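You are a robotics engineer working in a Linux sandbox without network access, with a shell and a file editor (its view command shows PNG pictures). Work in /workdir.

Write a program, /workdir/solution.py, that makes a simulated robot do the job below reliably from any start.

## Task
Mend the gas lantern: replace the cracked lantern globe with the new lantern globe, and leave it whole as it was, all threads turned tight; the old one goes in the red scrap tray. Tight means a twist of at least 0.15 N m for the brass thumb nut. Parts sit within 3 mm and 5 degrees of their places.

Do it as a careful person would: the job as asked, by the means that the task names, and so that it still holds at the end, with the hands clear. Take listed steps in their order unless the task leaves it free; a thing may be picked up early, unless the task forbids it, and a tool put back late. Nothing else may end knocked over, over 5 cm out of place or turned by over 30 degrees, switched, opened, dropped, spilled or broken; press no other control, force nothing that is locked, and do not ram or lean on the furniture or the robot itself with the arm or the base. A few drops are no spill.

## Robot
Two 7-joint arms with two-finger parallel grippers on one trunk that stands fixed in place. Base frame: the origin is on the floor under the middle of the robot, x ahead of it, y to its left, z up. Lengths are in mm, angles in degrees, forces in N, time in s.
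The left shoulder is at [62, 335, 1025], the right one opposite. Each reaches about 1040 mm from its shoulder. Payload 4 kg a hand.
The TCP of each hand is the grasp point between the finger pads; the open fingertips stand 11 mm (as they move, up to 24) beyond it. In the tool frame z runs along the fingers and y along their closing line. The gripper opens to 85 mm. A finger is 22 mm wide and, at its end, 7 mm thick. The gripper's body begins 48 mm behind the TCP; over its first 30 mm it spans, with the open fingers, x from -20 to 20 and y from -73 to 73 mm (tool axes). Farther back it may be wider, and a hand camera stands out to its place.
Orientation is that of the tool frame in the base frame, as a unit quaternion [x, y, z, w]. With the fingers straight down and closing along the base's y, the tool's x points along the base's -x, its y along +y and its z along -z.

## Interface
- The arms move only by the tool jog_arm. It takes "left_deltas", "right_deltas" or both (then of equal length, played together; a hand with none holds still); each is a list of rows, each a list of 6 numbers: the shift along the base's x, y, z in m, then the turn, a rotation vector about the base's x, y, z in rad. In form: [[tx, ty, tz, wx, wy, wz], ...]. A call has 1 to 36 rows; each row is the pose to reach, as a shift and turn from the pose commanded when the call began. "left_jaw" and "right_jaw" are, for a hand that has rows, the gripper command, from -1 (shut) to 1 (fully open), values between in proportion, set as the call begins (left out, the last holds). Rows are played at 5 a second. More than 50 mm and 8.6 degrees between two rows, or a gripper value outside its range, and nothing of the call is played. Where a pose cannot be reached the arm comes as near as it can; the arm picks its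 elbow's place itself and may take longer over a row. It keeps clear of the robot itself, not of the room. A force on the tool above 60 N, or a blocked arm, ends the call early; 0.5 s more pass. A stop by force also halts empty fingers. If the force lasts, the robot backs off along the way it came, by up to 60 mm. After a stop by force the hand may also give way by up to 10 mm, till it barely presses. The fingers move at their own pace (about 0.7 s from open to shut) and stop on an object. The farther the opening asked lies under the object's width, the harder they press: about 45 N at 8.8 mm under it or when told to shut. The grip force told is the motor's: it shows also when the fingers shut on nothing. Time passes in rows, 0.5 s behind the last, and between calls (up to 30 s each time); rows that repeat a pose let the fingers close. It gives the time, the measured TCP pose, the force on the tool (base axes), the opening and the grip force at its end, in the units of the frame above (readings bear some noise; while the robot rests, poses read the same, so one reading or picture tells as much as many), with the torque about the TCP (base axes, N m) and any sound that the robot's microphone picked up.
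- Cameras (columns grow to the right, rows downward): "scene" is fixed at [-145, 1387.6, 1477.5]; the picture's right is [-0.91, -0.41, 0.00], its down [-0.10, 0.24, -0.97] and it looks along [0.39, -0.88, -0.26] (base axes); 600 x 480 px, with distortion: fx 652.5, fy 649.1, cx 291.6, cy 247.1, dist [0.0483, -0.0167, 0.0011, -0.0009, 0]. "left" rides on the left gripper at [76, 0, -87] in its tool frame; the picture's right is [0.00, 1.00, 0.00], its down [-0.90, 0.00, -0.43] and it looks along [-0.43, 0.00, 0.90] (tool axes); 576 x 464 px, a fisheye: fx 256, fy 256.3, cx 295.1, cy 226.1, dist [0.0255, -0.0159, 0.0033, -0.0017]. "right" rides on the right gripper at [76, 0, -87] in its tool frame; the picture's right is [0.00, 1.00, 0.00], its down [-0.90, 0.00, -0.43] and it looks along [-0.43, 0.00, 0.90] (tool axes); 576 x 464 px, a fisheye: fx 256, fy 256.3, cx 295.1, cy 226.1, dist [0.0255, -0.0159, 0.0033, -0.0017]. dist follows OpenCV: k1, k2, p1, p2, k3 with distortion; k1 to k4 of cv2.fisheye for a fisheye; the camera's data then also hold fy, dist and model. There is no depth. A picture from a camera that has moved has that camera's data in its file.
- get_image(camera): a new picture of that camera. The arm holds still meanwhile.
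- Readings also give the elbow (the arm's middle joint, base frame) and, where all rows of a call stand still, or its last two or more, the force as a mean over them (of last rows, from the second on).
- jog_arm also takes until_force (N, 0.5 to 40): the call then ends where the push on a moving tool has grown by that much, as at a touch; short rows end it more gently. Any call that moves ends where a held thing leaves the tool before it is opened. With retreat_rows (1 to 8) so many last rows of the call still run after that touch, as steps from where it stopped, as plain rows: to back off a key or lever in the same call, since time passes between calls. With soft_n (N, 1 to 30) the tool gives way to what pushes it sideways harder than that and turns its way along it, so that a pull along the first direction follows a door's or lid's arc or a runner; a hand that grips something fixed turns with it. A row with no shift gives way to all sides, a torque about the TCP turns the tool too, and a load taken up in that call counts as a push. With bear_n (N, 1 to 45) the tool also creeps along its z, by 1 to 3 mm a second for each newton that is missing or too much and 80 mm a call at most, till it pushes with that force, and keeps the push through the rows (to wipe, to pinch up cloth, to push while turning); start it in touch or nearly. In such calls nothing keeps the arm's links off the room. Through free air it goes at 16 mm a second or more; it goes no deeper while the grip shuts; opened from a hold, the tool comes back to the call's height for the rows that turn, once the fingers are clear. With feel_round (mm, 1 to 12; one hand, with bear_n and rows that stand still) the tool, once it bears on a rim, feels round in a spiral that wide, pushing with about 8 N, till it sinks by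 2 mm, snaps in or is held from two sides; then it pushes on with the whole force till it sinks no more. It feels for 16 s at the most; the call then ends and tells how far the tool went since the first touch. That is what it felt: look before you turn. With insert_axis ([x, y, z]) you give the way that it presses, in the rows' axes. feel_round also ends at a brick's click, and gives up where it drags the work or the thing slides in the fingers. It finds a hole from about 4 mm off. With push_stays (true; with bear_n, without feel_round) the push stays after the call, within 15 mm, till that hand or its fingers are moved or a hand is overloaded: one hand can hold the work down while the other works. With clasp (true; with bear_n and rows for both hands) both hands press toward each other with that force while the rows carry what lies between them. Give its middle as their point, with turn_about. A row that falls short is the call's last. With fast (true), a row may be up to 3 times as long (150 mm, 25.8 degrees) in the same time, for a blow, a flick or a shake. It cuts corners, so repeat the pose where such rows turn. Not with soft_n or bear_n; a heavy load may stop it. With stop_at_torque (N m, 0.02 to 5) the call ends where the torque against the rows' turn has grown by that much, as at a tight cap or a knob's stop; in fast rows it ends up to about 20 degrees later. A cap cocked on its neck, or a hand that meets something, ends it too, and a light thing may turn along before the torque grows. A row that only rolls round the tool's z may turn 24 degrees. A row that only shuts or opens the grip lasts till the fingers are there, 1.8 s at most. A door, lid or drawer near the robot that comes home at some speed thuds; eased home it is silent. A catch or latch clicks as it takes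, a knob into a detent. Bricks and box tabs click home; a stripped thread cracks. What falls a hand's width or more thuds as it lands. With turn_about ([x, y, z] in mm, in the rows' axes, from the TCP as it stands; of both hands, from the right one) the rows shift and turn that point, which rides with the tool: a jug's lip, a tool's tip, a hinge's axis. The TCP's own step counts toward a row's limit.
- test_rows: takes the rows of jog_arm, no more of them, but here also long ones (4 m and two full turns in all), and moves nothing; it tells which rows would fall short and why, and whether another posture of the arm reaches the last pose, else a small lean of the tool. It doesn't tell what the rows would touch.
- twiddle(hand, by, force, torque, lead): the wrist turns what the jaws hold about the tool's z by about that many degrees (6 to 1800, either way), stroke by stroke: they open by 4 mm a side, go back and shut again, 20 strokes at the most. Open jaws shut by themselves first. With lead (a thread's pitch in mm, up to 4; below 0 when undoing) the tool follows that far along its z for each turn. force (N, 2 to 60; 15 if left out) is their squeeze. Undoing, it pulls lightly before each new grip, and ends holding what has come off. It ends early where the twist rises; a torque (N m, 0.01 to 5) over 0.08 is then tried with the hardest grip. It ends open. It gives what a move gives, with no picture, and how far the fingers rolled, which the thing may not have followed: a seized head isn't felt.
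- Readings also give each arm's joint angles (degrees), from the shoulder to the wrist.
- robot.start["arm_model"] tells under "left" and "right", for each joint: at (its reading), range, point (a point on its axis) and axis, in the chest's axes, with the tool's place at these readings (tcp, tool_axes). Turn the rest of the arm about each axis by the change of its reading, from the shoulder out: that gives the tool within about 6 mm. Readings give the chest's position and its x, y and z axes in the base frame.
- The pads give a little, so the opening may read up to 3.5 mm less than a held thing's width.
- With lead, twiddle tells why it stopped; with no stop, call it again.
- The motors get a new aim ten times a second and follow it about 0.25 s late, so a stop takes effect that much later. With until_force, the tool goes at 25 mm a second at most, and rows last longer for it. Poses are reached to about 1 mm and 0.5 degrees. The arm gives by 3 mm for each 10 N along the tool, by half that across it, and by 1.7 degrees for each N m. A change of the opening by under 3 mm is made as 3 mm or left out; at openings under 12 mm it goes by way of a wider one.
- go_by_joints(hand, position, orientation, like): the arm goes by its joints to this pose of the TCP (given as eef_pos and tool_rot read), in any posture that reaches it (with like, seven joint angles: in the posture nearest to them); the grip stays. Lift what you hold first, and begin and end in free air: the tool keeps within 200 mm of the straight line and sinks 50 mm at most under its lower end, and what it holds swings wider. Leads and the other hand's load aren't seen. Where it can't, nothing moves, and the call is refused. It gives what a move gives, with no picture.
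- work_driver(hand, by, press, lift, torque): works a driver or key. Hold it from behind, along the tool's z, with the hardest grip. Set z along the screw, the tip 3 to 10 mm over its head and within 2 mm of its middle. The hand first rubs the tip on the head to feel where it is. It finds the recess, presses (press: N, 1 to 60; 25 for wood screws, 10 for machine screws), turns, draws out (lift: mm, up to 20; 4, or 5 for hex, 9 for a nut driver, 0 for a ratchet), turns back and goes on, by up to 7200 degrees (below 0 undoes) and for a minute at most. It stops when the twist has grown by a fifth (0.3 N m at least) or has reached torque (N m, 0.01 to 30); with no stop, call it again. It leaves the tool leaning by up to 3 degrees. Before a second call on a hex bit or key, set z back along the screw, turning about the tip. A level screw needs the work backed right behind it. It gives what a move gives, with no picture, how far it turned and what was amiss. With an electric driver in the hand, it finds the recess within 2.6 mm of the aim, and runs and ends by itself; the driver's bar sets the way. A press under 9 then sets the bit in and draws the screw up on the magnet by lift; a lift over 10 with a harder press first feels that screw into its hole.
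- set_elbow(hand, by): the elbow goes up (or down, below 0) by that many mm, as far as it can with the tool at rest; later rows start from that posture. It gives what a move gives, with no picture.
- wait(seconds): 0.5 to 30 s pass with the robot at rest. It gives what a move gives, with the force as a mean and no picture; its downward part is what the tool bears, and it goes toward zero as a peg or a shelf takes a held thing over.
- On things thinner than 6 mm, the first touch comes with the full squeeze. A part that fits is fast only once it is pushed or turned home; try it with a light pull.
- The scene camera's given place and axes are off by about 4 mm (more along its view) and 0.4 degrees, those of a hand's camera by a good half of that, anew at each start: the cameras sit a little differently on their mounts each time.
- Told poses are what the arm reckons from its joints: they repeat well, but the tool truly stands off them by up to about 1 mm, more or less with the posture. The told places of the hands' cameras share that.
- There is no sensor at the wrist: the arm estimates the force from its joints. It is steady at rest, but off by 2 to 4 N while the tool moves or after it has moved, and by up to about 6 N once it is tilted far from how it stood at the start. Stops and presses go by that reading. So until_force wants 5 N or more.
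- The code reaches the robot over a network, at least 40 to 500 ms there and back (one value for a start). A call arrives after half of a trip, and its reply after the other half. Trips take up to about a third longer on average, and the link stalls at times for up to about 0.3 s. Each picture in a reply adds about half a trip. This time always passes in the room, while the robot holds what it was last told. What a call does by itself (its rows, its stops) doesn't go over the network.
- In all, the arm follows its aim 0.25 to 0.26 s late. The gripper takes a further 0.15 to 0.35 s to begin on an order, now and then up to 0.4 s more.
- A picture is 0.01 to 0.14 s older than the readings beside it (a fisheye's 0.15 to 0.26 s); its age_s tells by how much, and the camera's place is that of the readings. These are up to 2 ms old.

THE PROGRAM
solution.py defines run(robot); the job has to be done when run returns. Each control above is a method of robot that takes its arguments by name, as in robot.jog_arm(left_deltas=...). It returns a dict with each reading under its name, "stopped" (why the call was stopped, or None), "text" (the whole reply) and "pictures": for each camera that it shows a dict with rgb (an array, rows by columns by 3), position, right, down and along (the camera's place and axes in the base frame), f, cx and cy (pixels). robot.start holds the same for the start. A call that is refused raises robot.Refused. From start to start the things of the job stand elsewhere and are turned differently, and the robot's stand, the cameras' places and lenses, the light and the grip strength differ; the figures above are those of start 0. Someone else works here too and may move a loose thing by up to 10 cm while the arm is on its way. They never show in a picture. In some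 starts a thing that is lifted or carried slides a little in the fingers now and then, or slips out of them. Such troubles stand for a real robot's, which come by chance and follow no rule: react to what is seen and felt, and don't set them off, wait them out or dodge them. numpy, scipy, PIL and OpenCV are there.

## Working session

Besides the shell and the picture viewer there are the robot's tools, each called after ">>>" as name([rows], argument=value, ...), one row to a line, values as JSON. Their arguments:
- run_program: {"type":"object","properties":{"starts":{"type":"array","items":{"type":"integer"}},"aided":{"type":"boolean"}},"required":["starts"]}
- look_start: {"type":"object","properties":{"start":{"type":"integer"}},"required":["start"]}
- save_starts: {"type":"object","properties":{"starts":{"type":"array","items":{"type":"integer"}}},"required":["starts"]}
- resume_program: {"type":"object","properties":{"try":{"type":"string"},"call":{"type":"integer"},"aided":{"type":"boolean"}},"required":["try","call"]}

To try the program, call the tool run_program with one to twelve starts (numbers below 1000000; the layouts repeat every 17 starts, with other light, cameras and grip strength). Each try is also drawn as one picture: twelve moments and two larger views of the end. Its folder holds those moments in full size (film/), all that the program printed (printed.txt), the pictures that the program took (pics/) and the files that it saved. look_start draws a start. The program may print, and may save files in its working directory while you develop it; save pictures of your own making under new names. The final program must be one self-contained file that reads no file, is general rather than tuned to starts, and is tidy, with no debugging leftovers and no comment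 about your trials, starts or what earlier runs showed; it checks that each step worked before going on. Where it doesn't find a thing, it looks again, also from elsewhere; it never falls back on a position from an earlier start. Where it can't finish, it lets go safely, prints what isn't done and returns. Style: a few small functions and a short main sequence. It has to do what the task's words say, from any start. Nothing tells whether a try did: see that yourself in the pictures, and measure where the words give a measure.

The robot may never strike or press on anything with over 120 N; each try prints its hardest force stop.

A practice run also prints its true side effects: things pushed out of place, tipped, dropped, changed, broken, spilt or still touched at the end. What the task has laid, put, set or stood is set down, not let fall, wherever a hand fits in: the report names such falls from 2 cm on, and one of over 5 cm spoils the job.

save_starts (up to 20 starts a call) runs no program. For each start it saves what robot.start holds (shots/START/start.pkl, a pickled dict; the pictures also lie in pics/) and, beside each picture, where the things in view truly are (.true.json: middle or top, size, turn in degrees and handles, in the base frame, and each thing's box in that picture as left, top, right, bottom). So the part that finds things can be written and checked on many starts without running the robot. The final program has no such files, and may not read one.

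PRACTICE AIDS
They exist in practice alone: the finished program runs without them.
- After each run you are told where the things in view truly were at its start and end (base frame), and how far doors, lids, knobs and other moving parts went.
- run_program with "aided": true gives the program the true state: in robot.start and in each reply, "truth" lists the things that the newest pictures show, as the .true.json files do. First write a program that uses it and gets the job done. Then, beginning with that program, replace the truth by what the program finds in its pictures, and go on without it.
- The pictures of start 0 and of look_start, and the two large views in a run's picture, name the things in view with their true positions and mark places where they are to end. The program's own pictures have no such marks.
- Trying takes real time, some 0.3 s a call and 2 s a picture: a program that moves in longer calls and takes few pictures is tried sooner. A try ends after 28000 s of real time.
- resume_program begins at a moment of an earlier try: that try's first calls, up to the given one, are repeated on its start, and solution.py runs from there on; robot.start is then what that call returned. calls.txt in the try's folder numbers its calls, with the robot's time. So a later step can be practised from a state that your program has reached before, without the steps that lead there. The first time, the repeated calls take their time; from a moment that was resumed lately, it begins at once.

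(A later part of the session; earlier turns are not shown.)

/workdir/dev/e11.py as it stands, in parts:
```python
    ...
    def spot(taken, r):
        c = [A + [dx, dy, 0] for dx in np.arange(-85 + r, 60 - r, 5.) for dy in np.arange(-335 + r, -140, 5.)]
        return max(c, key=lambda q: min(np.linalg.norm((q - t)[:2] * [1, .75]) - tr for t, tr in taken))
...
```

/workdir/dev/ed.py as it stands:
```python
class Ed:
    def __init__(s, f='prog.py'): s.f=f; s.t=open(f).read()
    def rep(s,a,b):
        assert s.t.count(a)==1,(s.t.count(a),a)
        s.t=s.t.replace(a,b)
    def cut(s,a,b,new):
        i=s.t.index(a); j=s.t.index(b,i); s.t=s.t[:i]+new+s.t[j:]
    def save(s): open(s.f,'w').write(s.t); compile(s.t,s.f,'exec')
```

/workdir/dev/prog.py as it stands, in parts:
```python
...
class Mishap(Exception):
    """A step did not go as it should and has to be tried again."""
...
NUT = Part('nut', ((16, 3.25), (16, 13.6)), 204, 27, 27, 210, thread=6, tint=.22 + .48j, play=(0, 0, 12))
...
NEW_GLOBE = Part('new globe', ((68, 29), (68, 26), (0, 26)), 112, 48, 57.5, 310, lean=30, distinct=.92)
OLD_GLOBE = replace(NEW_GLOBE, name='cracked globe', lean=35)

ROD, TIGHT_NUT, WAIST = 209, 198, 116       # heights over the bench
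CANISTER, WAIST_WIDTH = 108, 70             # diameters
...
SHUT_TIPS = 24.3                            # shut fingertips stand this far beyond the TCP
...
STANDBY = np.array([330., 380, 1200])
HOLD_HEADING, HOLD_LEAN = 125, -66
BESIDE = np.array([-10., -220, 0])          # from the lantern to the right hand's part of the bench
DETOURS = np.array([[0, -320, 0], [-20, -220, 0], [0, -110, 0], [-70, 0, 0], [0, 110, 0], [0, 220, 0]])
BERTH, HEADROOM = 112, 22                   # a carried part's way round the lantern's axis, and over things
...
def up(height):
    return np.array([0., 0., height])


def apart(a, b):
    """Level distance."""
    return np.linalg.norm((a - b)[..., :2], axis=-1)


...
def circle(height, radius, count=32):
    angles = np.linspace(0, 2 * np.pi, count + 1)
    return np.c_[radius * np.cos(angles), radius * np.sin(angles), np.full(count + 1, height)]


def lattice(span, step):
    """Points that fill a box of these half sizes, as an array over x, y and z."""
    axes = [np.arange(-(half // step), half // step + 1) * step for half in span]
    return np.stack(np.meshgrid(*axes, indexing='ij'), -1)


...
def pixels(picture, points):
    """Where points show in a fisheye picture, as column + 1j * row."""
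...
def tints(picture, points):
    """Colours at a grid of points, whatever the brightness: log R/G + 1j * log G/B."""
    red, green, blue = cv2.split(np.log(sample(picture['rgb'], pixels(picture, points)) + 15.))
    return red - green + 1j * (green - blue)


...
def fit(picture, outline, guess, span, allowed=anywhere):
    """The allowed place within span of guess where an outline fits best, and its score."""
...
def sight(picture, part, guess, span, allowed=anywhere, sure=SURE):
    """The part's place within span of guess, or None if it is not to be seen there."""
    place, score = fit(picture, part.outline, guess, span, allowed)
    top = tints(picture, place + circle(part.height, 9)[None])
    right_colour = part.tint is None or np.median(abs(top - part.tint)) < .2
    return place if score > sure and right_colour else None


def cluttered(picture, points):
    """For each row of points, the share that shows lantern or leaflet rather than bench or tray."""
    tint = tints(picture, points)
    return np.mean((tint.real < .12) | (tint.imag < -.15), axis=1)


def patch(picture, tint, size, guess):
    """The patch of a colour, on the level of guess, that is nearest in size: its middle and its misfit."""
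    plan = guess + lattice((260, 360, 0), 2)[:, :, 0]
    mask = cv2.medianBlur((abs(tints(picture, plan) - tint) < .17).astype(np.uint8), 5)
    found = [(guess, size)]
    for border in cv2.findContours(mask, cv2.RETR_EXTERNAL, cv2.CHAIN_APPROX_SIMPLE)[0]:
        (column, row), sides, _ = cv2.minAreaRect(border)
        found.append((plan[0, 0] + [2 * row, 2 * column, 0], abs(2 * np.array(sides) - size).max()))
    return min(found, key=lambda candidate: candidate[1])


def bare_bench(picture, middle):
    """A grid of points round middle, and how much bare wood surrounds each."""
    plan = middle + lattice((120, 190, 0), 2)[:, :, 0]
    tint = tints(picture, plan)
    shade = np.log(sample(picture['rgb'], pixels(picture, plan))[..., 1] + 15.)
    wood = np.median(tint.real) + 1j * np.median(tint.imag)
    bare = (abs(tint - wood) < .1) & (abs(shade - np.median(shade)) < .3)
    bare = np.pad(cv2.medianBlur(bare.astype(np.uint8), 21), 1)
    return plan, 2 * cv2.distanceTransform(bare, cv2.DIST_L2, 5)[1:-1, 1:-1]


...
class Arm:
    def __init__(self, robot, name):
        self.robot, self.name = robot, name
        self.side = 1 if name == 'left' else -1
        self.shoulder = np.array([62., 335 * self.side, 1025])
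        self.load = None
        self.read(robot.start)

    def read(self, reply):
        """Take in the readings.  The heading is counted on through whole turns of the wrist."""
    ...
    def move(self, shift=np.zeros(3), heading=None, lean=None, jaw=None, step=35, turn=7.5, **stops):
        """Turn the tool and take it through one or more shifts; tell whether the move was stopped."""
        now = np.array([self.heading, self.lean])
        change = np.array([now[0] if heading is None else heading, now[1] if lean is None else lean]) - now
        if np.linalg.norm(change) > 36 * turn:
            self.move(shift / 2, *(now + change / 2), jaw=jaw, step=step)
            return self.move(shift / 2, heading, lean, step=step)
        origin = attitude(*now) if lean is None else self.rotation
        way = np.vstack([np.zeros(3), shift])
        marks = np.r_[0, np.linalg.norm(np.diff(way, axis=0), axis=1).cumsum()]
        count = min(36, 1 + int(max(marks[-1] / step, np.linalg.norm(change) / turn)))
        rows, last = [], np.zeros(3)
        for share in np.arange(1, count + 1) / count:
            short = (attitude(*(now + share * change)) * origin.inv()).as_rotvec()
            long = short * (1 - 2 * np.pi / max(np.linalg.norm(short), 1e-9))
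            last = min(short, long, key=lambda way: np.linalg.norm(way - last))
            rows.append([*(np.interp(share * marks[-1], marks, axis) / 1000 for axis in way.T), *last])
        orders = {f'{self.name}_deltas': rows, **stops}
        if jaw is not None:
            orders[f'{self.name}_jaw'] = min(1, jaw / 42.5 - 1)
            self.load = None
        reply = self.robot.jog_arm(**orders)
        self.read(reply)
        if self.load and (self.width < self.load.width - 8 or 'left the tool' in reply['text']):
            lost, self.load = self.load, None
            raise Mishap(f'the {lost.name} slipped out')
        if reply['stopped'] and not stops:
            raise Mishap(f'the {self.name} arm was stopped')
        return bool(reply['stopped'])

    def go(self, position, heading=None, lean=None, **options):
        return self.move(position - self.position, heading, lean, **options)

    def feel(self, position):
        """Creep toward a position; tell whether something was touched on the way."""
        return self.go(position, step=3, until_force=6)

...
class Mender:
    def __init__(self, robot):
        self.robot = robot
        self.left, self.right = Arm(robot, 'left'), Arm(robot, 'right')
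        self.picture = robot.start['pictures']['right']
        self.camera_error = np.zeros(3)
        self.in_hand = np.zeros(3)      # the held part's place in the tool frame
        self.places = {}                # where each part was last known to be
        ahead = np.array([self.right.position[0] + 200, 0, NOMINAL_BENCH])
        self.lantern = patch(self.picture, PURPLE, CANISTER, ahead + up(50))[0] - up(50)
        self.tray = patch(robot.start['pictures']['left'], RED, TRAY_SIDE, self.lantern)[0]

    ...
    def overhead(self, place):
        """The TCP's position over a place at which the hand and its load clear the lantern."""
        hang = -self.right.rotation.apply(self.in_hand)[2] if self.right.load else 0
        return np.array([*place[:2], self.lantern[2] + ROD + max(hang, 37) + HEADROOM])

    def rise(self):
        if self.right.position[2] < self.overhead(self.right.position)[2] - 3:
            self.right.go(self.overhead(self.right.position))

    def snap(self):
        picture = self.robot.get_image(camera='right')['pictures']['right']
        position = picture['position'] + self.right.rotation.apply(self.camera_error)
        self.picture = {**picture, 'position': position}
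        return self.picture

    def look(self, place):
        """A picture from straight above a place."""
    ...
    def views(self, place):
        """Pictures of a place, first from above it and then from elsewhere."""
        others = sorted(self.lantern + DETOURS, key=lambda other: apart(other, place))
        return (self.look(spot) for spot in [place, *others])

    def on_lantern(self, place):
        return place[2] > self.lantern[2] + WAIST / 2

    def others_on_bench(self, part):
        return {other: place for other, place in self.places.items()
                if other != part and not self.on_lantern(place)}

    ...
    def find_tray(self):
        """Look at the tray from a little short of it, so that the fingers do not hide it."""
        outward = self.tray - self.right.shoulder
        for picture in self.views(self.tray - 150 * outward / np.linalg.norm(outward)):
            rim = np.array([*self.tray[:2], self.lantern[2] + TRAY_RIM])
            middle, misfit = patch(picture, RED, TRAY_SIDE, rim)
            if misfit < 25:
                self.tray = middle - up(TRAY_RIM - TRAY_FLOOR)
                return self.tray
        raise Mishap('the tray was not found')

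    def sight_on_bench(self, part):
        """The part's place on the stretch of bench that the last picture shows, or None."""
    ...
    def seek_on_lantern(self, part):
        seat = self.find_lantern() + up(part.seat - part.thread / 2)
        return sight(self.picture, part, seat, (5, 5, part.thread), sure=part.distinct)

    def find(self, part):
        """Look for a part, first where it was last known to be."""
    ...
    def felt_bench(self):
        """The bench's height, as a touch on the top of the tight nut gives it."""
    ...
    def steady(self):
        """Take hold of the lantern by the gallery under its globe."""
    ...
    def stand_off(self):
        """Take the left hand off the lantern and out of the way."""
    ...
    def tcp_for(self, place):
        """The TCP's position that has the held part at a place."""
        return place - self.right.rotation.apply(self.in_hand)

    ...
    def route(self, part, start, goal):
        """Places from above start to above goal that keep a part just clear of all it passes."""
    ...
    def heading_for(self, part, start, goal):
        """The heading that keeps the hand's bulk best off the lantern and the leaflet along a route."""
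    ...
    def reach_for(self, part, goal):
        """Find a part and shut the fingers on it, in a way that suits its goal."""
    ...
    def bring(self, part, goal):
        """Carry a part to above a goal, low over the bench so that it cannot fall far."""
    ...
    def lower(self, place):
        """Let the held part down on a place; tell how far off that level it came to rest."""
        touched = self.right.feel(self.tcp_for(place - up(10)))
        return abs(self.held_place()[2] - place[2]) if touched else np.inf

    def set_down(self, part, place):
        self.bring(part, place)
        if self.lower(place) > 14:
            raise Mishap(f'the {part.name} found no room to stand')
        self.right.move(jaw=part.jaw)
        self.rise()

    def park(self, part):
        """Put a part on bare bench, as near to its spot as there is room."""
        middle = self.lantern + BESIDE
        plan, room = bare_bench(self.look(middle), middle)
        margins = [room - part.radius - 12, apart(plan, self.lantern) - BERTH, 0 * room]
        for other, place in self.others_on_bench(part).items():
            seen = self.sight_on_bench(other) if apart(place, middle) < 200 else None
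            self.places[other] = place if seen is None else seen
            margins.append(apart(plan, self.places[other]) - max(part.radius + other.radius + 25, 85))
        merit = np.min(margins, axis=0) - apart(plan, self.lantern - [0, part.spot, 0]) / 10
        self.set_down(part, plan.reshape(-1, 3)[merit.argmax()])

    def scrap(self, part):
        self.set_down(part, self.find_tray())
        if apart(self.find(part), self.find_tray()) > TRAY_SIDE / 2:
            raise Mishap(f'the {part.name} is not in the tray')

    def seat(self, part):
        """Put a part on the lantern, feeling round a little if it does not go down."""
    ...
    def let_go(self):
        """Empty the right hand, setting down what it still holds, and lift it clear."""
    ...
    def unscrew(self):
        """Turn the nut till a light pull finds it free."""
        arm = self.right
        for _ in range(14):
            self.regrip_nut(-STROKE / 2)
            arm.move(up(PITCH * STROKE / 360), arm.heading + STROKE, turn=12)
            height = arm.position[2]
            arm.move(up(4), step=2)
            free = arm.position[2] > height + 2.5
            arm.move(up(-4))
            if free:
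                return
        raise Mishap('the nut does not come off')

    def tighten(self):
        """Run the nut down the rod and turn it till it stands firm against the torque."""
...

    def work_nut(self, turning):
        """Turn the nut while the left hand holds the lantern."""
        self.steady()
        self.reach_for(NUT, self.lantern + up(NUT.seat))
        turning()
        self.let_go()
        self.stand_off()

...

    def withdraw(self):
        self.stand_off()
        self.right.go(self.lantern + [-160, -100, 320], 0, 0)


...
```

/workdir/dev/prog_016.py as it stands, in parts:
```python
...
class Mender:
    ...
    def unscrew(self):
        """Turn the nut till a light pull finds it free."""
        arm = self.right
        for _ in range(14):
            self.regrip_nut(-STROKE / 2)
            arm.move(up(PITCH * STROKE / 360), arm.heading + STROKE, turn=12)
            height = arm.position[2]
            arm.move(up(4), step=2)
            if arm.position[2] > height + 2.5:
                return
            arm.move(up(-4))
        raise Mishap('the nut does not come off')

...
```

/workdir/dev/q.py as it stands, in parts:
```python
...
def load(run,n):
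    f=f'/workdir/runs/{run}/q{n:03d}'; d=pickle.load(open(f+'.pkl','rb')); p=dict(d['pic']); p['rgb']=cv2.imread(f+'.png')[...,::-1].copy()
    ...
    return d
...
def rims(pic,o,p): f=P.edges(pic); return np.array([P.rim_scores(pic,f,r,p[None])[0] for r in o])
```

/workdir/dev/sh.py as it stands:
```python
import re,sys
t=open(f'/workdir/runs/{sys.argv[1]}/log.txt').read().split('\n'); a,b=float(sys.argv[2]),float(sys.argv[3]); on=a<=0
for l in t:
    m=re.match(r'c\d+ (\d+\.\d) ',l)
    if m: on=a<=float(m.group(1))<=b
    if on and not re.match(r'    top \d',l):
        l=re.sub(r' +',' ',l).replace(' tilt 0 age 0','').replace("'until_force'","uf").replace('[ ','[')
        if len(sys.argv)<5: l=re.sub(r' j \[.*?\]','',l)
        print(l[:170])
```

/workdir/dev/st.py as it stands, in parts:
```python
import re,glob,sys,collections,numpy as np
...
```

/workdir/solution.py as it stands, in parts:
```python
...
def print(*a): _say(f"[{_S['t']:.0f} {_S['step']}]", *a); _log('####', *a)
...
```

```bash
cd /workdir; python dev/sh.py 022_start21 238 256 | grep "^c"; echo ...; python dev/sh.py 022_start21 318 345 | grep "^c.* r \|###"; echo ...;  python dev/sh.py 022_start21 372 377 | grep "^c.* r \|###"; echo ...; python dev/sh.py 022_start21 404 430 | grep "^c.* r \|###"; echo; python dev/sh.py 022_start21 604 634 | grep -v "pic "; python dev/st.py 022
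```

```text
c117 238.8 r [505.1 -49.9 1087.9] h-177 l-0 w 25.5 F [-1.6 0. 0.3] 
c118 240.2 r [506.3 -50.3 1088.1] h-177 l-0 w 38.5 F [-0.4 0.2 0.3] 
c119 245.8 r [505.6 -50.4 1088.2] h-118 l-0 w 38.5 F [0.1 0.1 -0.5] 
c120 247.3 r [504.7 -49.7 1087.8] h-117 l-0 w 27.6 F [-1.7 1. -0.4] 
c121 253.3 r [504.9 -50.2 1088.8] h-177 l-0 w 27.6 F [-2.1 0. -0.6] 
c122 254.6 r [505.6 -50.8 1092.9] h-177 l-0 w 27.6 F [-0.7 -0.2 -1.6] 
c123 255.5 r [505.4 -50.3 1088.9] h-177 l-0 w 27.6 F [-1.2 0.3 -0.8] 
...
c164 318.0 r [440.7 -92.7 1126.6] h32 l-0 w 85.3 F [-0.5 0.4 -0.7] 
c166 319.9 r [504.9 -51.2 1127.8] h32 l0 w 47.3 F [-0.2 -0.7 -0.6] 
c167 320.8 r [503.3 -51. 1129.9] h33 l0 w 47.3 F [0.3 -0.6 -1. ] 
c169 322.1 r [504.6 -51.3 1130.1] h32 l0 w 47.3 F [0.2 -0.2 -0.5] 
c170 325.7 r [503.9 -51.7 1090.8] h32 l0 w 47.3 F [0.5 -0.3 1.1] {uf: 6} 
c171 327.7 r [503.5 -51.2 1091.3] h33 l0 w 26.0 F [-0.7 1.2 1.5] 
c172 329.0 r [503.7 -51.2 1091.3] h33 l-0 w 37.7 F [0.3 -0.3 0.7] 
c173 332.3 r [503.5 -51.3 1090.5] h-117 l-0 w 37.7 F [0.3 -0.6 -0.4] 
c174 333.8 r [503.7 -51.2 1090.7] h-117 l-0 w 27.6 F [0.1 -0.3 0. ] 
c175 339.9 r [503.9 -51. 1091.6] h-178 l0 w 27.3 F [1. 2.3 0.5] 
c176 341.3 r [503.9 -51.2 1095.2] h-177 l0 w 26.0 F [-0.5 0.1 -0.8] 
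c177 342.2 r [503.5 -50.4 1091.1] h-177 l0 w 26.0 F [-0.3 0.6 -1.6] 
c178 343.7 r [503.9 -51.4 1091.8] h-177 l0 w 45.5 F [0.3 -0.1 0. ] 
c179 344.8 r [504.1 -51.5 1127.1] h-177 l0 w 45.5 F [-0.7 -0.3 -1. ] 
...
c193 373.4 r [504. -51.3 1089.6] h-68 l0 w 28.1 F [0.1 -0.9 1.9] 
c195 375.1 r [504.2 -51.2 1089.7] h-68 l0 w 28.1 F [-0.7 -0.9 1.2] {uf: 6} STOP 
c196 376.1 r [504. -51.3 1089.6] h-68 l0 w 28.1 F [-0.6 -1. 1.3] 
#### Mishap: the nut is stuck.
...
c220 405.0 r [504.4 -50.4 1127. ] h33 l-0 w 47.3 F [-0.2 0.5 -0.3] 
c221 405.9 r [503.1 -51.8 1129.3] h33 l0 w 47.3 F [-0.1 0.9 -0.6] 
c223 407.2 r [504.5 -51.2 1129.2] h33 l0 w 47.3 F [-0.2 0.2 -0.4] 
c224 410.7 r [503.4 -51.5 1090. ] h33 l0 w 47.3 F [0.5 -0.6 -0.2] {uf: 6} 
c225 412.7 r [503.4 -51.2 1089.8] h33 l0 w 27.6 F [-0.3 0.8 -0.3] 
c226 414.1 r [503.4 -51.3 1089.8] h33 l0 w 38.5 F [0.4 -0.6 -0.3] 
c227 417.2 r [503.3 -51.1 1089.4] h-118 l-0 w 38.5 F [-0.7 -0.6 0.6] 
c228 418.6 r [503.5 -51.5 1089.9] h-117 l-0 w 27.6 F [-0.8 -0.7 0.7] 
c229 424.4 r [503.4 -50.8 1090.6] h-177 l-0 w 27.6 F [-1.3 0.4 -1. ] 
c230 425.8 r [503.6 -51.2 1094.7] h-177 l-0 w 27.6 F [-0.5 -0.8 -1.9] 
c231 426.7 r [503.2 -50.9 1090. ] h-177 l-0 w 27.6 F [-0.6 -0.5 -0.8] 
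c232 428.0 r [504.1 -51.3 1091.1] h-177 l-0 w 47.3 F [-0.1 -1. -0.7] 
c233 429.1 r [503.6 -51. 1126.8] h-177 l-0 w 47.3 F [0.3 -1. 0. ] 

c325 605.6 r [505.1 -173.2 896.7] h-108 l-0 w 49.1 F [-0.7 -0.9 0.3] {uf: 6} 
c326 607.6 r [505.2 -173.2 897. ] h-108 l-0 w 27.6 F [-0.4 -1.1 0.3] 
 sight hood (3, 3, 0) [505.7 -173. 859.4] 1.10 err [0.7 -0. -0.6]
 gauge hood [0.8 -0.2 0. ] True
c328 610.3 r [504.5 -173.4 919.5] h-108 l-0 w 27.6 F [-0.8 -0.3 -1.5] {uf: 6} 
c329 611.4 r [505.6 -173.2 934.2] h-108 l-0 w 27.6 F [-1.3 0.1 -1.7] 
c330 613.9 r [503. -51.8 1128.5] h-108 l-0 w 27.6 F [0.1 -0.8 -0.1] 
c331 614.8 r [502.6 -51.9 1117.9] h-108 l-0 w 27.6 F [0.7 -0.6 0.5] 
 sight hood (3, 3, 0) [503.6 -50.7 1079.3] 1.13 err [0.6 1.3 -1.7]
 gauge hood [0.5 1. -1. ] True
c333 616.3 r [504. -52.5 1119. ] h-108 l-0 w 27.6 F [0.3 -0.1 -0.1] 
c334 620.0 r [503.2 -52.7 1083.7] h-108 l-0 w 27.6 F [0.9 -0.1 1.4] {uf: 6} STOP 
 lower hood [0. 0. 174.] 11.7 signed 11.7
#### MISS 11.7
c335 621.1 r [502.5 -53.3 1118.4] h-108 l-0 w 27.6 F [0.5 0.1 -1.3] 
 sight hood (3, 3, 0) [503.5 -52.2 1079.7] 1.13 err [0.5 0.8 -2.3]
 gauge hood [0.1 -0.1 -0.2] True
c337 622.6 r [502.5 -53.1 1119.3] h-108 l-0 w 27.6 F [0.4 -0.2 -1.6] 
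c338 627.3 r [503.3 -52.4 1070.8] h-108 l-0 w 27.6 F [-1.2 -0.5 0.4] {uf: 6} STOP 
 lower hood [0. 0. 174.] 1.3 signed -1.3
c339 628.6 r [503.3 -52.4 1070.8] h-108 l-0 w 48.9 F [-1. -0.6 0.2] 
c340 629.7 r [502.8 -53. 1127.5] h-108 l-0 w 48.9 F [0. -0.4 -1.9] 
cracked globe (12, 12, 0)   hi n= 2 score min 1.21 med 1.23 err mean [ 0.2  0.7 -0.4] sd [0.8 0.5 0.1]
cracked globe (130, 150, 0) lo n= 2 score min 1.09 med 1.10 err mean [-0.4  1.8 -4.4] sd [0.9 0.8 0.1]
cracked globe (3, 3, 0)     hi n= 2 score min 1.16 med 1.19 err mean [ 0.2  0.  -0.4] sd [1.2 1.1 0.1]
cracked globe (5, 5, 0)     hi n= 2 score min 1.15 med 1.15 err mean [ 0.   0.7 -0.4] sd [0.1 0.9 0.1]
hood          (12, 12, 0)   hi n= 2 score min 0.90 med 0.93 err mean [ 0.1  0.4 -0.4] sd [0.3 1.2 0.1]
hood          (12, 12, 0)   lo n= 2 score min 1.18 med 1.21 err mean [-0.2  0.5 -0.4] sd [0.1 0.3 0.1]
hood          (130, 150, 0) lo n= 2 score min 1.06 med 1.06 err mean [-0.3  0.6 -0.4] sd [0.2 0.8 0.1]
hood          (3, 3, 0)     hi n= 5 score min 0.85 med 1.13 err mean [ 0.1  0.6 -0.7] sd [0.4 0.9 1.2]
hood          (3, 3, 0)     lo n= 2 score min 1.10 med 1.11 err mean [-0.1  0.6 -0.4] sd [0.8 0.6 0.1]
hood          (5, 5, 0)     hi n= 4 score min 0.89 med 0.99 err mean [-0.2  0.3 -0.5] sd [0.6 0.6 0.1]
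new globe     (12, 12, 0)   lo n= 6 score min 1.16 med 1.24 err mean [ 0.3  0.6 -0.5] sd [1.  0.5 0.1]
new globe     (130, 150, 0) lo n=18 score min 0.90 med 0.99 err mean [ 0.1  0.8 -0.5] sd [0.6 0.9 0.1]
new globe     (3, 3, 0)     hi n= 2 score min 1.16 med 1.20 err mean [ 0.   0.4 -0.2] sd [0.4 0.3 0.7]
new globe     (3, 3, 0)     lo n= 6 score min 1.08 med 1.15 err mean [ 0.4  0.4 -0.5] sd [0.7 0.3 0.1]
new globe     (5, 5, 0)     hi n= 2 score min 1.10 med 1.10 err mean [ 0.2  0.8 -0.4] sd [0.5 1.  0.1]
new globe     (8, 8, 0)     lo n= 5 score min 0.99 med 1.02 err mean [-0.4  1.2 -0.4] sd [0.6 1.  0.1]
nut           (12, 12, 0)   hi n=12 score min 1.09 med 1.27 err mean [-0.3  0.2 -0.8] sd [0.5 0.8 1. ]
nut           (12, 12, 0)   lo n= 3 score min 1.33 med 1.36 err mean [ 0.2  0.3 -0.5] sd [0.4 0.9 0.1]
nut           (130, 150, 0) lo n= 8 score min 1.42 med 1.44 err mean [ 0.5  0.9 -0.5] sd [0.3 1.2 0.1]
nut           (3, 3, 0)     hi n= 7 score min 1.26 med 1.29 err mean [-0.3  0.6 -0.8] sd [0.5 0.7 0.9]
nut           (3, 3, 0)     lo n= 3 score min 1.31 med 1.31 err mean [ 0.1  0.4 -0.5] sd [0.6 1.2 0.1]
nut           (5, 5, 6)     hi n=19 score min 1.32 med 1.40 err mean [-0.1 -0.  -0.8] sd [0.5 0.6 1. ]
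('cracked globe', False) [-0.1  0.4]
('hood', False) [-0.  -0.1]
('hood', True) [11.7 -1.3  1.2]
('new globe', False) [-0.2  0.3 -0.1 23.2 23.1 23.8 23.8 23.8 23.5 25.7 28.4 28.  29.8 29.6 30.2]
('new globe', True) [-0.4  0.9]
('nut', False) [-0.9  1. ]
('nut', True) [ 0.6 -0.1]
```

```bash
cd /workdir; cat > dev/exp4.py <<'E'

np.set_printoptions(suppress=True, precision=1)
def run(robot):
    arm = Arm(robot, 'right')
    for k in range(3):
        r = robot.jog_arm(right_deltas=[[0, 0, .003 * i, 0, 0, 0] for i in range(1, 4)], until_force=6)
        print(r['right_eef_pos'], r['right_wrist_force'], r['stopped'], [l for l in r['text'].split('\n') if 'stop' in l])
    print([(t['name'], t['centre'], t['tilt']) for t in robot.get_image(camera='right')['truth'] if 'nut' in t['name'] or 'purple' in t['name']])
E
cat dev/prog.py dev/exp4.py > solution.py
```

```text
(no output)
```

>>> resume_program(try="runs/022_start21", call=140, aided=true)

```text
start 21: the program ran to its end; ended at 293 s after 4 calls; force stops 0; side effects: gl nut is still touched; picture: runs/023_start21/film.png
truly, at the start (base frame, mm): new lantern globe middle [501.0, -187.0, 894.0], turned -16.0 degrees; lantern hood middle [505.0, -50.0, 1046.0], turned -90.0 degrees; brass thumb nut middle [505.0, -50.0, 1066.0], turned -90.0 degrees; cracked lantern globe middle [505.0, -50.0, 1006.0], turned -90.0 degrees; red scrap tray top [604.0, 115.0, 864.0], turned -93.0 degrees; purple gas lantern middle [505.0, -50.0, 964.0], turned -90.0 degrees; lantern leaflet middle [694.0, -180.0, 993.0], turned -90.0 degrees; red scrap tray middle [604.0, 115.0, 872.0], turned -93.0 degrees
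truly, at the end (base frame, mm): new lantern globe middle [505.0, -361.0, 894.0], turned -13.0 degrees; lantern hood middle [504.0, -50.0, 1046.0], turned -90.0 degrees; brass thumb nut middle [504.0, -50.0, 1090.0], turned 147.0 degrees; cracked lantern globe middle [505.0, -50.0, 1006.0], turned -90.0 degrees; red scrap tray top [604.0, 115.0, 864.0], turned -93.0 degrees; purple gas lantern middle [505.0, -50.0, 964.0], turned -90.0 degrees; lantern leaflet middle [694.0, -180.0, 993.0], turned -90.0 degrees; red scrap tray middle [604.0, 115.0, 872.0], turned -93.0 degrees; roti press handle middle [840.0, -140.0, 1017.0], turned to -0.0 degrees (shut 0.0, open 80.0); green lime middle [769.0, 61.0, 880.0], turned 108.0 degrees; green lime middle [749.0, 116.0, 880.0], turned 108.0 degrees; green lime middle [769.0, 171.0, 880.0], turned 108.0 degrees
truly, parts that move: roti press handle turns from 0 (shut) to 80 (open) degrees: -0 at the start, -0 to -0 on the way, -0 at the end; pressure lamp air pump slides from 0 (shut) to 35 (open) mm: -0 at the start, -0 to -0 on the way, -0 at the end; pressure lamp spark button slides from 0 (shut) to 4 (open) mm: -0 at the start, -0 to -0 on the way, -0 at the end; pressure lamp fuel valve turns from 0 (shut) to 120 (open) degrees: 0 at the start, 0 to 0 on the way, 0 at the end
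[504.5, -50.5, 1090.3] [0.8, -0.7, -0.3] stopped in row 3 (right hand): the force on the tool changed by as much as was asked; the commanded pose now lies on the row's line, as far along as the tool got ["stopped in row 3 (right hand): the force on the tool changed by as much as was asked; the commanded pose now lies on the row's line, as far along as the tool got"]
[504.4, -50.8, 1099.8] [0.7, -0.7, -2.0] None []
[504.3, -50.3, 1108.1] [0.4, -0.7, -1.8] None []
[('brass thumb nut', [504.0, -50.0, 1090.0], 0), ('purple gas lantern', [505.0, -50.0, 964.0], 0)]
```

```bash
cd /workdir/dev; cat > t22.py <<'E'
import q, prog as P, numpy as np, cv2
ims=[]
for n in (29,30,31,32,33,34):
    d=q.load('022_start13',n); pic=d['pic']; c=np.array(d['truth']['brass thumb nut']['centre'])
    p=P.pixels(pic,c); im=cv2.getRectSubPix(pic['rgb'],(70,70),(p.real,p.imag)); ims.append(cv2.resize(im,None,fx=3,fy=3,interpolation=cv2.INTER_CUBIC))
    t=P.tints(pic,c+P.lattice((8,8,0),4)[:,:,0]); print(n,(pic['position']-c).round(),np.median(t.real).round(2),np.median(t.imag).round(2))
cv2.imwrite('/workdir/tmp/a.png',np.hstack(ims)[...,::-1])
E
python t22.py
```

```text
29 [-81.  80. 339.] 0.2 0.5
30 [-152.   80.  339.] 0.15 0.44
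31 [-79. 189. 339.] 0.12 0.31
32 [-83. -30. 339.] 0.2 0.46
33 [-79. 300. 365.] -0.03 -0.02
34 [-103. -139.  339.] 0.22 0.46
```

View /workdir/tmp/a.png

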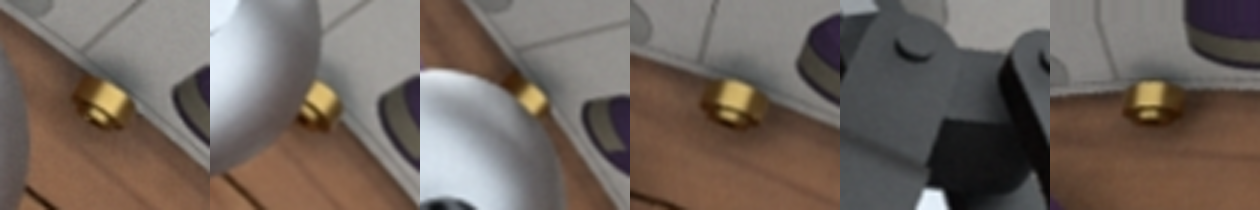

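```bash
cd /workdir/dev; cat > t23.py <<'E'
import q, prog as P, numpy as np, glob, cv2, pickle
ims=[]
for r in sorted(glob.glob('/workdir/runs/01[456]*')+glob.glob('/workdir/runs/022*')):
    run=r.split('/')[-1]; best=None
    for f in sorted(glob.glob(r+'/q*.pkl')):
        d=pickle.load(open(f,'rb')); t=d['truth'].get('brass thumb nut')
        if not t or not 860<t['centre'][2]<880: continue
        off=np.array(d['pic']['position'])-t['centre']
        if off[2]>300 and (best is None or np.hypot(*off[:2])<best[0]): best=(np.hypot(*off[:2]),int(f[-7:-4]))
    if not best: continue
    d=q.load(run,best[1]); pic=d['pic']; c=np.array(d['truth']['brass thumb nut']['centre'])
    plan=c+P.lattice((24,24,0),1)[:,:,0]; t=P.tints(pic,plan); r_=P.apart(plan,c)
    L=d['base']['purple gas lantern']; L[2]=860
    w=P.tints(pic,c*[0,1,0]+[L[0],0,860]+P.lattice((70,60,0),2)[:,:,0])
    inn=(r_>5)&(r_<10)
    print(run[4:],round(best[0]),'nut',np.median(t.real[inn]).round(2),np.percentile(t.imag[inn],[10,50]).round(2),'wood',np.median(w.real).round(2),np.percentile(w.imag,[50,90]).round(2))
    ims.append(cv2.resize(np.clip((t.imag-np.median(w.imag))*700+60,0,255).astype(np.uint8),None,fx=2,fy=2))
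n=10; ims+=[ims[0]*0]*(-len(ims)%n)
cv2.imwrite('/workdir/tmp/a.png',np.vstack([np.hstack(ims[i:i+n]) for i in range(0,len(ims),n)]))
E
python t23.py
```

```text
start13 1 nut 0.15 [0.44 0.46] wood 0.27 [0.28 0.31]
start14 3 nut 0.11 [0.41 0.45] wood 0.23 [0.25 0.29]
start17 2 nut 0.11 [0.42 0.45] wood 0.25 [0.24 0.28]
start18 1 nut 0.14 [0.45 0.46] wood 0.27 [0.26 0.29]
start19 1 nut 0.13 [0.37 0.39] wood 0.27 [0.17 0.2 ]
start20 1 nut 0.14 [0.46 0.48] wood 0.29 [0.3  0.33]
start21 57 nut 0.12 [0.45 0.47] wood 0.25 [0.26 0.29]
start22 2 nut 0.17 [0.47 0.48] wood 0.3 [0.29 0.31]
start23 1 nut 0.11 [0.43 0.46] wood 0.25 [0.27 0.3 ]
start24 1 nut 0.14 [0.43 0.47] wood 0.28 [0.3  0.32]
start21 1 nut 0.12 [0.44 0.46] wood 0.25 [0.26 0.29]
start25 2 nut 0.13 [0.45 0.47] wood 0.27 [0.25 0.28]
start26 1 nut 0.15 [0.45 0.48] wood 0.3 [0.31 0.34]
start28 2 nut 0.17 [0.43 0.48] wood 0.3 [0.27 0.31]
start29 0 nut 0.13 [0.45 0.46] wood 0.26 [0.26 0.29]
start13 84 nut 0.22 [0.38 0.49] wood 0.28 [0.25 0.28]
start21 1 nut 0.12 [0.45 0.46] wood 0.25 [0.27 0.31]
start27 1 nut 0.16 [0.45 0.48] wood 0.29 [0.29 0.33]
```

View /workdir/tmp/a.png

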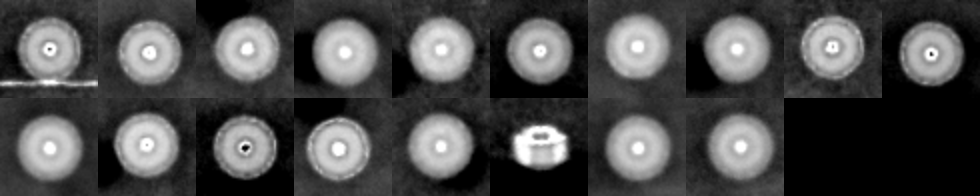

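```bash
cd /workdir/dev; ls ../runs/018_start27/pics; cat > t24.py <<'E'
import q, prog as P, numpy as np, glob, cv2, pickle, json
FL=((16,3.25),(16,8),(13,13.6))
def show(name,pic,c):
    a,sa=P.fit(pic,P.NUT.outline,c,(12,12,0)); b,sb=P.fit(pic,FL,c,(12,12,0))
    print(name,(pic['position']-c).round(),f'up {sa:.2f} flip {sb:.2f}',q.rims(pic,FL,b))
for f in sorted(glob.glob('/workdir/runs/018_start27/pics/*right.json')):
    p=json.load(open(f)); p={k:np.array(v) if isinstance(v,list) else v for k,v in p.items()}; p['rgb']=cv2.imread(f[:-4]+'png')[...,::-1].copy()
    show('FLIPPED',p,np.array([494.,-205,860]))
for r in sorted(glob.glob('/workdir/runs/01[456]*')+glob.glob('/workdir/runs/022*')):
    run=r.split('/')[-1]
    for f in sorted(glob.glob(r+'/q*.pkl')):
        d=pickle.load(open(f,'rb')); t=d['truth'].get('brass thumb nut')
        if not t or not 860<t['centre'][2]<880: continue
        off=np.array(d['read']['right_eef_pos'])-t['centre']
        if np.hypot(*off[:2])<15 and 50<off[2]<70:
            d=q.load(run,int(f[-7:-4])); show(run,d['pic'],d['base']['brass thumb nut']); break
E
python t24.py
```

```text
141_right.json
141_right.png
146_right.json
146_right.png
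148_right.json
148_right.png
150_right.json
150_right.png
FLIPPED [ 58. 102. 356.] up 1.39 flip 1.00 [1.38 0.15 1.48]
FLIPPED [ -0. -86. 188.] up 1.23 flip 1.09 [1.31 0.52 1.43]
FLIPPED [  0. -85. 188.] up 1.23 flip 1.10 [1.28 0.58 1.43]
FLIPPED [ -1. -76. 125.] up 0.99 flip 1.14 [1.29 0.79 1.35]
014_start13 [ 40. -62. 152.] up 1.48 flip 0.83 [ 1.34 -0.03  1.19]
014_start14 [ 74.  24. 151.] up 1.36 flip 0.81 [1.51 0.05 0.86]
015_start17 [-78.  17. 159.] up 1.51 flip 0.80 [1.17 0.03 1.21]
015_start18 [ 71.  26. 156.] up 1.25 flip 0.74 [ 1.32 -0.04  0.95]
015_start19 [ 67.  34. 159.] up 1.29 flip 0.76 [ 1.36 -0.02  0.95]
015_start20 [-74.  11. 153.] up 1.42 flip 0.79 [1.07 0.04 1.26]
015_start22 [ 70.  28. 155.] up 1.28 flip 0.78 [1.3  0.03 1.  ]
015_start23 [ 75. -14. 156.] up 1.38 flip 0.79 [1.54 0.03 0.81]
015_start24 [-63.  39. 153.] up 1.48 flip 0.79 [ 1.38 -0.01  1.01]
016_start21 [ 73.  18. 154.] up 1.30 flip 0.74 [ 1.28 -0.08  1.02]
016_start25 [ 71.  20. 153.] up 1.35 flip 0.85 [1.45 0.08 1.01]
016_start26 [-66.  33. 155.] up 1.60 flip 0.85 [ 1.4  -0.01  1.14]
016_start28 [ 67.  23. 147.] up 1.42 flip 0.81 [ 1.48 -0.04  0.98]
016_start29 [ 70.  25. 151.] up 1.22 flip 0.73 [ 1.32 -0.08  0.96]
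022_start21 [ 30. -68. 154.] up 1.35 flip 0.78 [ 1.05 -0.03  1.33]
022_start27 [ 24. -64. 152.] up 1.34 flip 0.78 [ 1.12 -0.01  1.23]
```

```bash
cd /workdir/dev; python - <<'E'
from ed import Ed
e=Ed()
e.rep('''OLD_GLOBE = replace(NEW_GLOBE, name='cracked globe', lean=35)
''','''OLD_GLOBE = replace(NEW_GLOBE, name='cracked globe', lean=35)
COLLAR = ((16, 8),)                         # the rim that shows on an upturned nut
''')
e.rep('''HOLD_HEADING, HOLD_LEAN = 125, -66
''','''HOLD_HEADING, HOLD_LEAN = 125, -66
TIPPING_HEADING = -45                       # leaves room to lay the right hand nearly flat
''')
e.cut("def patch(picture","def bare_bench(",'''def patches(plan, mask):
    """Each patch of a mask over a grid of points: its middle, its sides and the bearing of the shorter."""
    step = plan[1, 0, 0] - plan[0, 0, 0]
    mask = cv2.medianBlur(mask.astype(np.uint8), 5)
    for border in cv2.findContours(mask, cv2.RETR_EXTERNAL, cv2.CHAIN_APPROX_SIMPLE)[0]:
        (column, row), sides, angle = cv2.minAreaRect(border)
        yield plan[0, 0] + [step * row, step * column, 0], step * np.sort(sides), 90 * (sides[0] < sides[1]) - angle


def best_patch(picture, tint, size, guess):
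    """The patch of a colour, on the level of guess, that is nearest in size: its middle and its misfit."""
    plan = guess + lattice((260, 360, 0), 2)[:, :, 0]
    mask = abs(tints(picture, plan) - tint) < .17
    found = [(middle, abs(sides - size).max()) for middle, sides, _ in patches(plan, mask)]
    return min(found, key=lambda candidate: candidate[1], default=(guess, size))


def brass(picture, bench):
    """The nut on the bench under the camera, however it lies: its place and, if on its side, its axis."""
    plan = np.array([*picture['position'][:2], bench + 13]) + lattice((130, 150, 0), 1)[:, :, 0]
    tint = tints(picture, plan)
    yellow = tint.imag > np.median(tint.imag[tint.real >= np.median(tint.real)]) + .11
    for middle, (short, long), axis in patches(plan, yellow):
        if short > 12 and 23 < long < 35 and cluttered(picture, middle + circle(-13, 24)[None]) < .6:
            return middle - up(13), axis if short < .8 * long else None


''')
e.rep("self.lantern = patch(self.picture","self.lantern = best_patch(self.picture")
e.rep("self.tray = patch(robot","self.tray = best_patch(robot")
e.rep("middle, misfit = patch(picture","middle, misfit = best_patch(picture")
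e.rep('''        self.load = None
        self.read(robot.start)''','''        self.load = self.lost = None
        self.read(robot.start)''')
e.rep('''            lost, self.load = self.load, None
            raise Mishap(f'the {lost.name} slipped out')''','''            self.lost, self.load = self.load, None
            raise Mishap(f'the {self.lost.name} slipped out')''')
e.rep('''        """Creep toward a position; tell whether something was touched on the way."""
        return self.go(position, step=3, until_force=6)''','''        """Creep toward a position; tell whether something is in the way.  A single stop may be mere friction."""
        return all(self.go(position, step=3, until_force=6) for _ in range(2))''')
e.rep('''        self.places = {}                # where each part was last known to be
''','''        self.places = {}                # where each part was last known to be
        self.blocked = []               # places on the bench that would not take a part
''')
e.cut("    def set_down(self, part, place):","    def scrap(self",'''    def set_down(self, part, place):
        self.bring(part, place)
        if self.lower(place) > 14:
            self.blocked.append(place)
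            raise Mishap(f'the {part.name} found no room to stand')
        self.right.move(jaw=part.jaw)
        self.rise()

    def free_spot(self, part):
        """The place on bare bench that is nearest to a part's own spot."""
        middle = self.lantern + BESIDE
        plan, room = bare_bench(self.look(middle), middle)
        margins = [room - part.radius - 12, apart(plan, self.lantern) - BERTH, 0 * room]
        margins += [apart(plan, place) - 70 for place in self.blocked]
        for other, place in self.others_on_bench(part).items():
            seen = self.sight_on_bench(other) if apart(place, middle) < 200 else None
            self.places[other] = place if seen is None else seen
            margins.append(apart(plan, self.places[other]) - max(part.radius + other.radius + 25, 85))
        merit = np.min(margins, axis=0) - apart(plan, self.lantern - [0, part.spot, 0]) / 10
        return plan.reshape(-1, 3)[merit.argmax()]

    def park(self, part):
        self.set_down(part, self.free_spot(part))

''')
e.rep('''            free = arm.position[2] > height + 2.5
            arm.move(up(-4))
            if free:
                return
''','''            if arm.position[2] > height + 2.5:
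                return
            arm.move(up(-4))
''')
e.cut("    def work_nut(self","    def withdraw(self):",'''    def spot_nut(self):
        """Find the nut by its colour and see from straight above how it lies."""
        for picture in self.views(self.places[NUT]):
            found = brass(picture, self.lantern[2])
            if found and apart(found[0], picture['position']) > 15:
                found = brass(self.look(found[0]), self.lantern[2])
            if found:
                self.places[NUT] = found[0]
                return found
        raise Mishap('the nut was not found')

    def nut_upright(self, place):
        self.right.go(place + up(70))
        place = sight(self.snap(), NUT, place, (12, 12, 0))
        return place is not None and fit(self.picture, COLLAR, place, (2, 2, 0))[1] < .3

    def shift_nut(self, place, goal, before, after):
        """Move the nut with the fingertips, while the hand goes from one heading and lean to another."""
        arm, (heading, lean) = self.right, before
        self.in_hand = np.array([-lean / 7, 0, SHUT_TIPS])
        arm.go(self.overhead(place), heading, lean, jaw=NUT.jaw)
        arm.go(self.tcp_for(place + up(120)), step=10)
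        arm.feel(self.tcp_for(place + up(5)))
        arm.move(jaw=0)
        way = self.tcp_for(self.route(NUT, place, goal) + up(5))
        arm.go(way[0], step=10)
        arm.go(way)
        arm.go(goal + up(55), *after)
        self.lower(goal)
        arm.move(jaw=NUT.jaw)
        self.places[NUT] = goal

    def stand_up_nut(self):
        """Bring a nut that has fallen to its spot, and tip it by quarter turns till it stands upright."""
        goal = self.free_spot(NUT)
        for _ in range(10):
            place, axis = self.spot_nut()
            skew = 0 if axis is None else (axis - TIPPING_HEADING + 45) % 180 - 45
            if apart(place, goal) > 25:
                slanted = self.heading_for(replace(NUT, lean=40), place, goal), 40
                self.shift_nut(place, goal, slanted, slanted)
            elif abs(skew) > 15:
                self.shift_nut(place, goal, (TIPPING_HEADING + skew, 0), (TIPPING_HEADING, 0))
            elif axis is None and self.nut_upright(place):
                return
            else:
                self.shift_nut(place, goal, (TIPPING_HEADING, -25), (TIPPING_HEADING, 65))
        raise Mishap('the nut does not stand upright')

    def nut_on_rod(self):
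        """Tell whether the nut is on the lantern; on the bench, see to it that it is upright."""
        self.stand_off()
        if self.right.lost == NUT and self.seek_on_lantern(NUT) is None:
            self.stand_up_nut()
        self.right.lost = None
        return self.on_lantern(self.find(NUT))

    def take_off_nut(self):
        if self.nut_on_rod():
            self.steady()
            self.reach_for(NUT, self.lantern + up(NUT.seat))
            self.unscrew()
            self.let_go()
            self.park(NUT)
            self.stand_off()

    def screw_on_nut(self):
        if not self.nut_on_rod():
            self.seat(NUT)
        self.steady()
        self.reach_for(NUT, self.lantern + up(NUT.seat))
        self.tighten()
        self.let_go()
        if abs(self.felt_bench() - self.lantern[2]) > 2:
            raise Mishap('the nut is not as far down as it was')

''')
e.save()
E
cat > t25.py <<'E'
import q, prog as P, numpy as np, glob, cv2, pickle, collections
C=collections.Counter()
for r in sorted(glob.glob('/workdir/runs/01[456]*')+glob.glob('/workdir/runs/022*')):
    run=r.split('/')[-1]
    for f in sorted(glob.glob(r+'/q*.pkl')):
        d=pickle.load(open(f,'rb'))
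        if d['pic']['position'][2]<1180: continue
        n=int(f[-7:-4]); d=q.load(run,n); t=d['truth'].get('brass thumb nut'); pic=d['pic']
        if not t: continue
        c=np.array(t['centre']); off=abs(c-pic['position'])
        vis=860<c[2]<880 and off[0]<115 and off[1]<135
        b=P.brass(pic,860)
        if b and vis and P.apart(b[0],c)<8:
            C['hit']+=1
            if (b[1] is not None)!=(t['tilt']==90) : print('pose',run,n,b,c,off)
            if t['tilt']==90: print('lying',b,c,t)
        elif b and not (P.apart(b[0],c)<8 and c[2]<880): print('false',run,n,(b[0]-d['base']['purple gas lantern']).round(),b[1],(pic['position']-d['base']['purple gas lantern']).round(),c); C['false']+=1
        elif vis: print('miss',run,n,(c-d['base']['purple gas lantern']).round(),(pic['position']-d['base']['purple gas lantern']).round()); C['miss']+=1
        else: C['none']+=1
print(C)
E
python t25.py | cut -c1-170 | tail -40
```

```text
false 016_start27 61 [-111. -249.   -0.] 0.0 [  -5. -112.  352.] [  61. -354.    8.]
false 016_start28 26 [-22. 274.   0.] 0.0 [ -1. 220. 374.] [ 468. -189.  868.]
lying (array([ 585.46, -131.83,  860.  ]), 0.0) [ 587. -133.  873.] {'name': 'brass thumb nut', 'centre': [587.0, -133.0, 873.0], 'size': [28.0, 28.0, 16.0], 'yaw': 93.0,
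lying (array([ 585.64, -131.83,  860.  ]), 0.0) [ 587. -133.  873.] {'name': 'brass thumb nut', 'centre': [587.0, -133.0, 873.0], 'size': [28.0, 28.0, 16.0], 'yaw': 93.0,
lying (array([ 586.3 , -132.01,  860.  ]), 0.0) [ 587. -133.  873.] {'name': 'brass thumb nut', 'centre': [587.0, -133.0, 873.0], 'size': [28.0, 28.0, 16.0], 'yaw': 93.0,
false 022_start13 33 [-27. 271.   0.] 2.7263107299804688 [  2. 217. 378.] [ 587. -133.  873.]
lying (array([ 585.46, -132.63,  860.  ]), 0.0) [ 587. -133.  873.] {'name': 'brass thumb nut', 'centre': [587.0, -133.0, 873.0], 'size': [28.0, 28.0, 16.0], 'yaw': 93.0,
lying (array([ 585.76, -131.92,  860.  ]), 0.0) [ 587. -133.  873.] {'name': 'brass thumb nut', 'centre': [587.0, -133.0, 873.0], 'size': [28.0, 28.0, 16.0], 'yaw': 93.0,
false 022_start13 39 [-48. 105.   0.] -15.52410888671875 [  0. 105. 353.] [ 587. -133.  873.]
lying (array([ 586.38, -132.11,  860.  ]), 0.0) [ 587. -133.  873.] {'name': 'brass thumb nut', 'centre': [587.0, -133.0, 873.0], 'size': [28.0, 28.0, 16.0], 'yaw': 93.0,
lying (array([ 585.85, -131.94,  860.  ]), 0.0) [ 587. -133.  873.] {'name': 'brass thumb nut', 'centre': [587.0, -133.0, 873.0], 'size': [28.0, 28.0, 16.0], 'yaw': 93.0,
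lying (array([ 585.45, -131.74,  860.  ]), 0.0) [ 587. -133.  873.] {'name': 'brass thumb nut', 'centre': [587.0, -133.0, 873.0], 'size': [28.0, 28.0, 16.0], 'yaw': 93.0,
false 022_start13 47 [-49. 109.   0.] -4.085616588592529 [  1. 106. 352.] [ 587. -133.  873.]
lying (array([ 586.1 , -132.81,  860.  ]), 0.0) [ 587. -133.  873.] {'name': 'brass thumb nut', 'centre': [587.0, -133.0, 873.0], 'size': [28.0, 28.0, 16.0], 'yaw': 93.0,
lying (array([ 585.51, -131.77,  860.  ]), 4.0856170654296875) [ 587. -133.  873.] {'name': 'brass thumb nut', 'centre': [587.0, -133.0, 873.0], 'size': [28.0, 28.0, 16.0
lying (array([ 585.74, -132.12,  860.  ]), 4.398712158203125) [ 587. -133.  873.] {'name': 'brass thumb nut', 'centre': [587.0, -133.0, 873.0], 'size': [28.0, 28.0, 16.0]
false 022_start13 55 [-48. 111.   0.] -19.653823852539062 [  1. 107. 352.] [ 587. -133.  873.]
lying (array([ 585.79, -132.43,  860.  ]), 0.0) [ 587. -133.  873.] {'name': 'brass thumb nut', 'centre': [587.0, -133.0, 873.0], 'size': [28.0, 28.0, 16.0], 'yaw': 93.0,
false 022_start13 57 [-27. 275.   0.] -5.440331935882568 [  2. 216. 379.] [ 587. -133.  873.]
lying (array([ 586.75, -132.12,  860.  ]), 0.0) [ 587. -133.  873.] {'name': 'brass thumb nut', 'centre': [587.0, -133.0, 873.0], 'size': [28.0, 28.0, 16.0], 'yaw': 93.0,
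lying (array([ 585.64, -131.73,  860.  ]), 0.0) [ 587. -133.  873.] {'name': 'brass thumb nut', 'centre': [587.0, -133.0, 873.0], 'size': [28.0, 28.0, 16.0], 'yaw': 93.0,
lying (array([ 585.89, -132.02,  860.  ]), 0.0) [ 587. -133.  873.] {'name': 'brass thumb nut', 'centre': [587.0, -133.0, 873.0], 'size': [28.0, 28.0, 16.0], 'yaw': 93.0,
false 022_start13 65 [-64. 271.   0.] None [  4. 216. 379.] [ 587. -133.  873.]
false 022_start21 9 [-197.  -69.    0.] 0.0 [-73.  -4. 336.] [ 505.  -50. 1066.]
false 022_start21 10 [-116. -309.    0.] None [ -10. -220.  355.] [ 505.  -50. 1066.]
false 022_start21 46 [-115. -308.    0.] None [ -10. -221.  356.] [ 504.  -51. 1072.]
false 022_start21 54 [-81. 202.   0.] 0.0 [-19.  66. 356.] [ 504. -262.  868.]
false 022_start27 11 [-118. -257.    0.] -90.0 [  -4. -120.  353.] [ 555.  -50. 1066.]
false 022_start27 12 [-213.  189.    0.] -77.19573211669922 [-98. 131. 353.] [ 555.  -50. 1066.]
false 022_start27 14 [-118. -259.    0.] None [  -4. -123.  353.] [ 555.  -50. 1066.]
false 022_start27 32 [-219.  183.    0.] -49.76364517211914 [-112.  125.  354.] [ 556. -261.  868.]
false 022_start27 37 [ 98. 136.  -0.] -27.64597511291504 [ -6. 234. 378.] [ 556. -261.  868.]
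false 022_start27 38 [-216.  185.   -0.] -50.90614318847656 [-107.  126.  352.] [ 556. -261.  868.]
false 022_start32 8 [ 72. 179.   0.] -4.763641834259033 [  9.  77. 336.] [ 555.    0. 1066.]
false 022_start32 9 [-190.   82.    0.] -40.23635482788086 [-75.  -4. 337.] [ 555.    0. 1066.]
false 022_start32 10 [-117. -308.    0.] None [ -10. -221.  356.] [ 555.    0. 1066.]
false 022_start32 11 [-111. -255.    0.] None [ -11. -119.  355.] [ 555.    0. 1066.]
false 022_start32 12 [ -7. -83.   0.] -90.0 [-122.   55.  355.] [ 555.    0. 1066.]
false 022_start32 14 [-111. -256.    0.] None [ -11. -119.  355.] [ 555.    0. 1066.]
Counter({'none': 837, 'hit': 148, 'false': 88, 'miss': 6})
```

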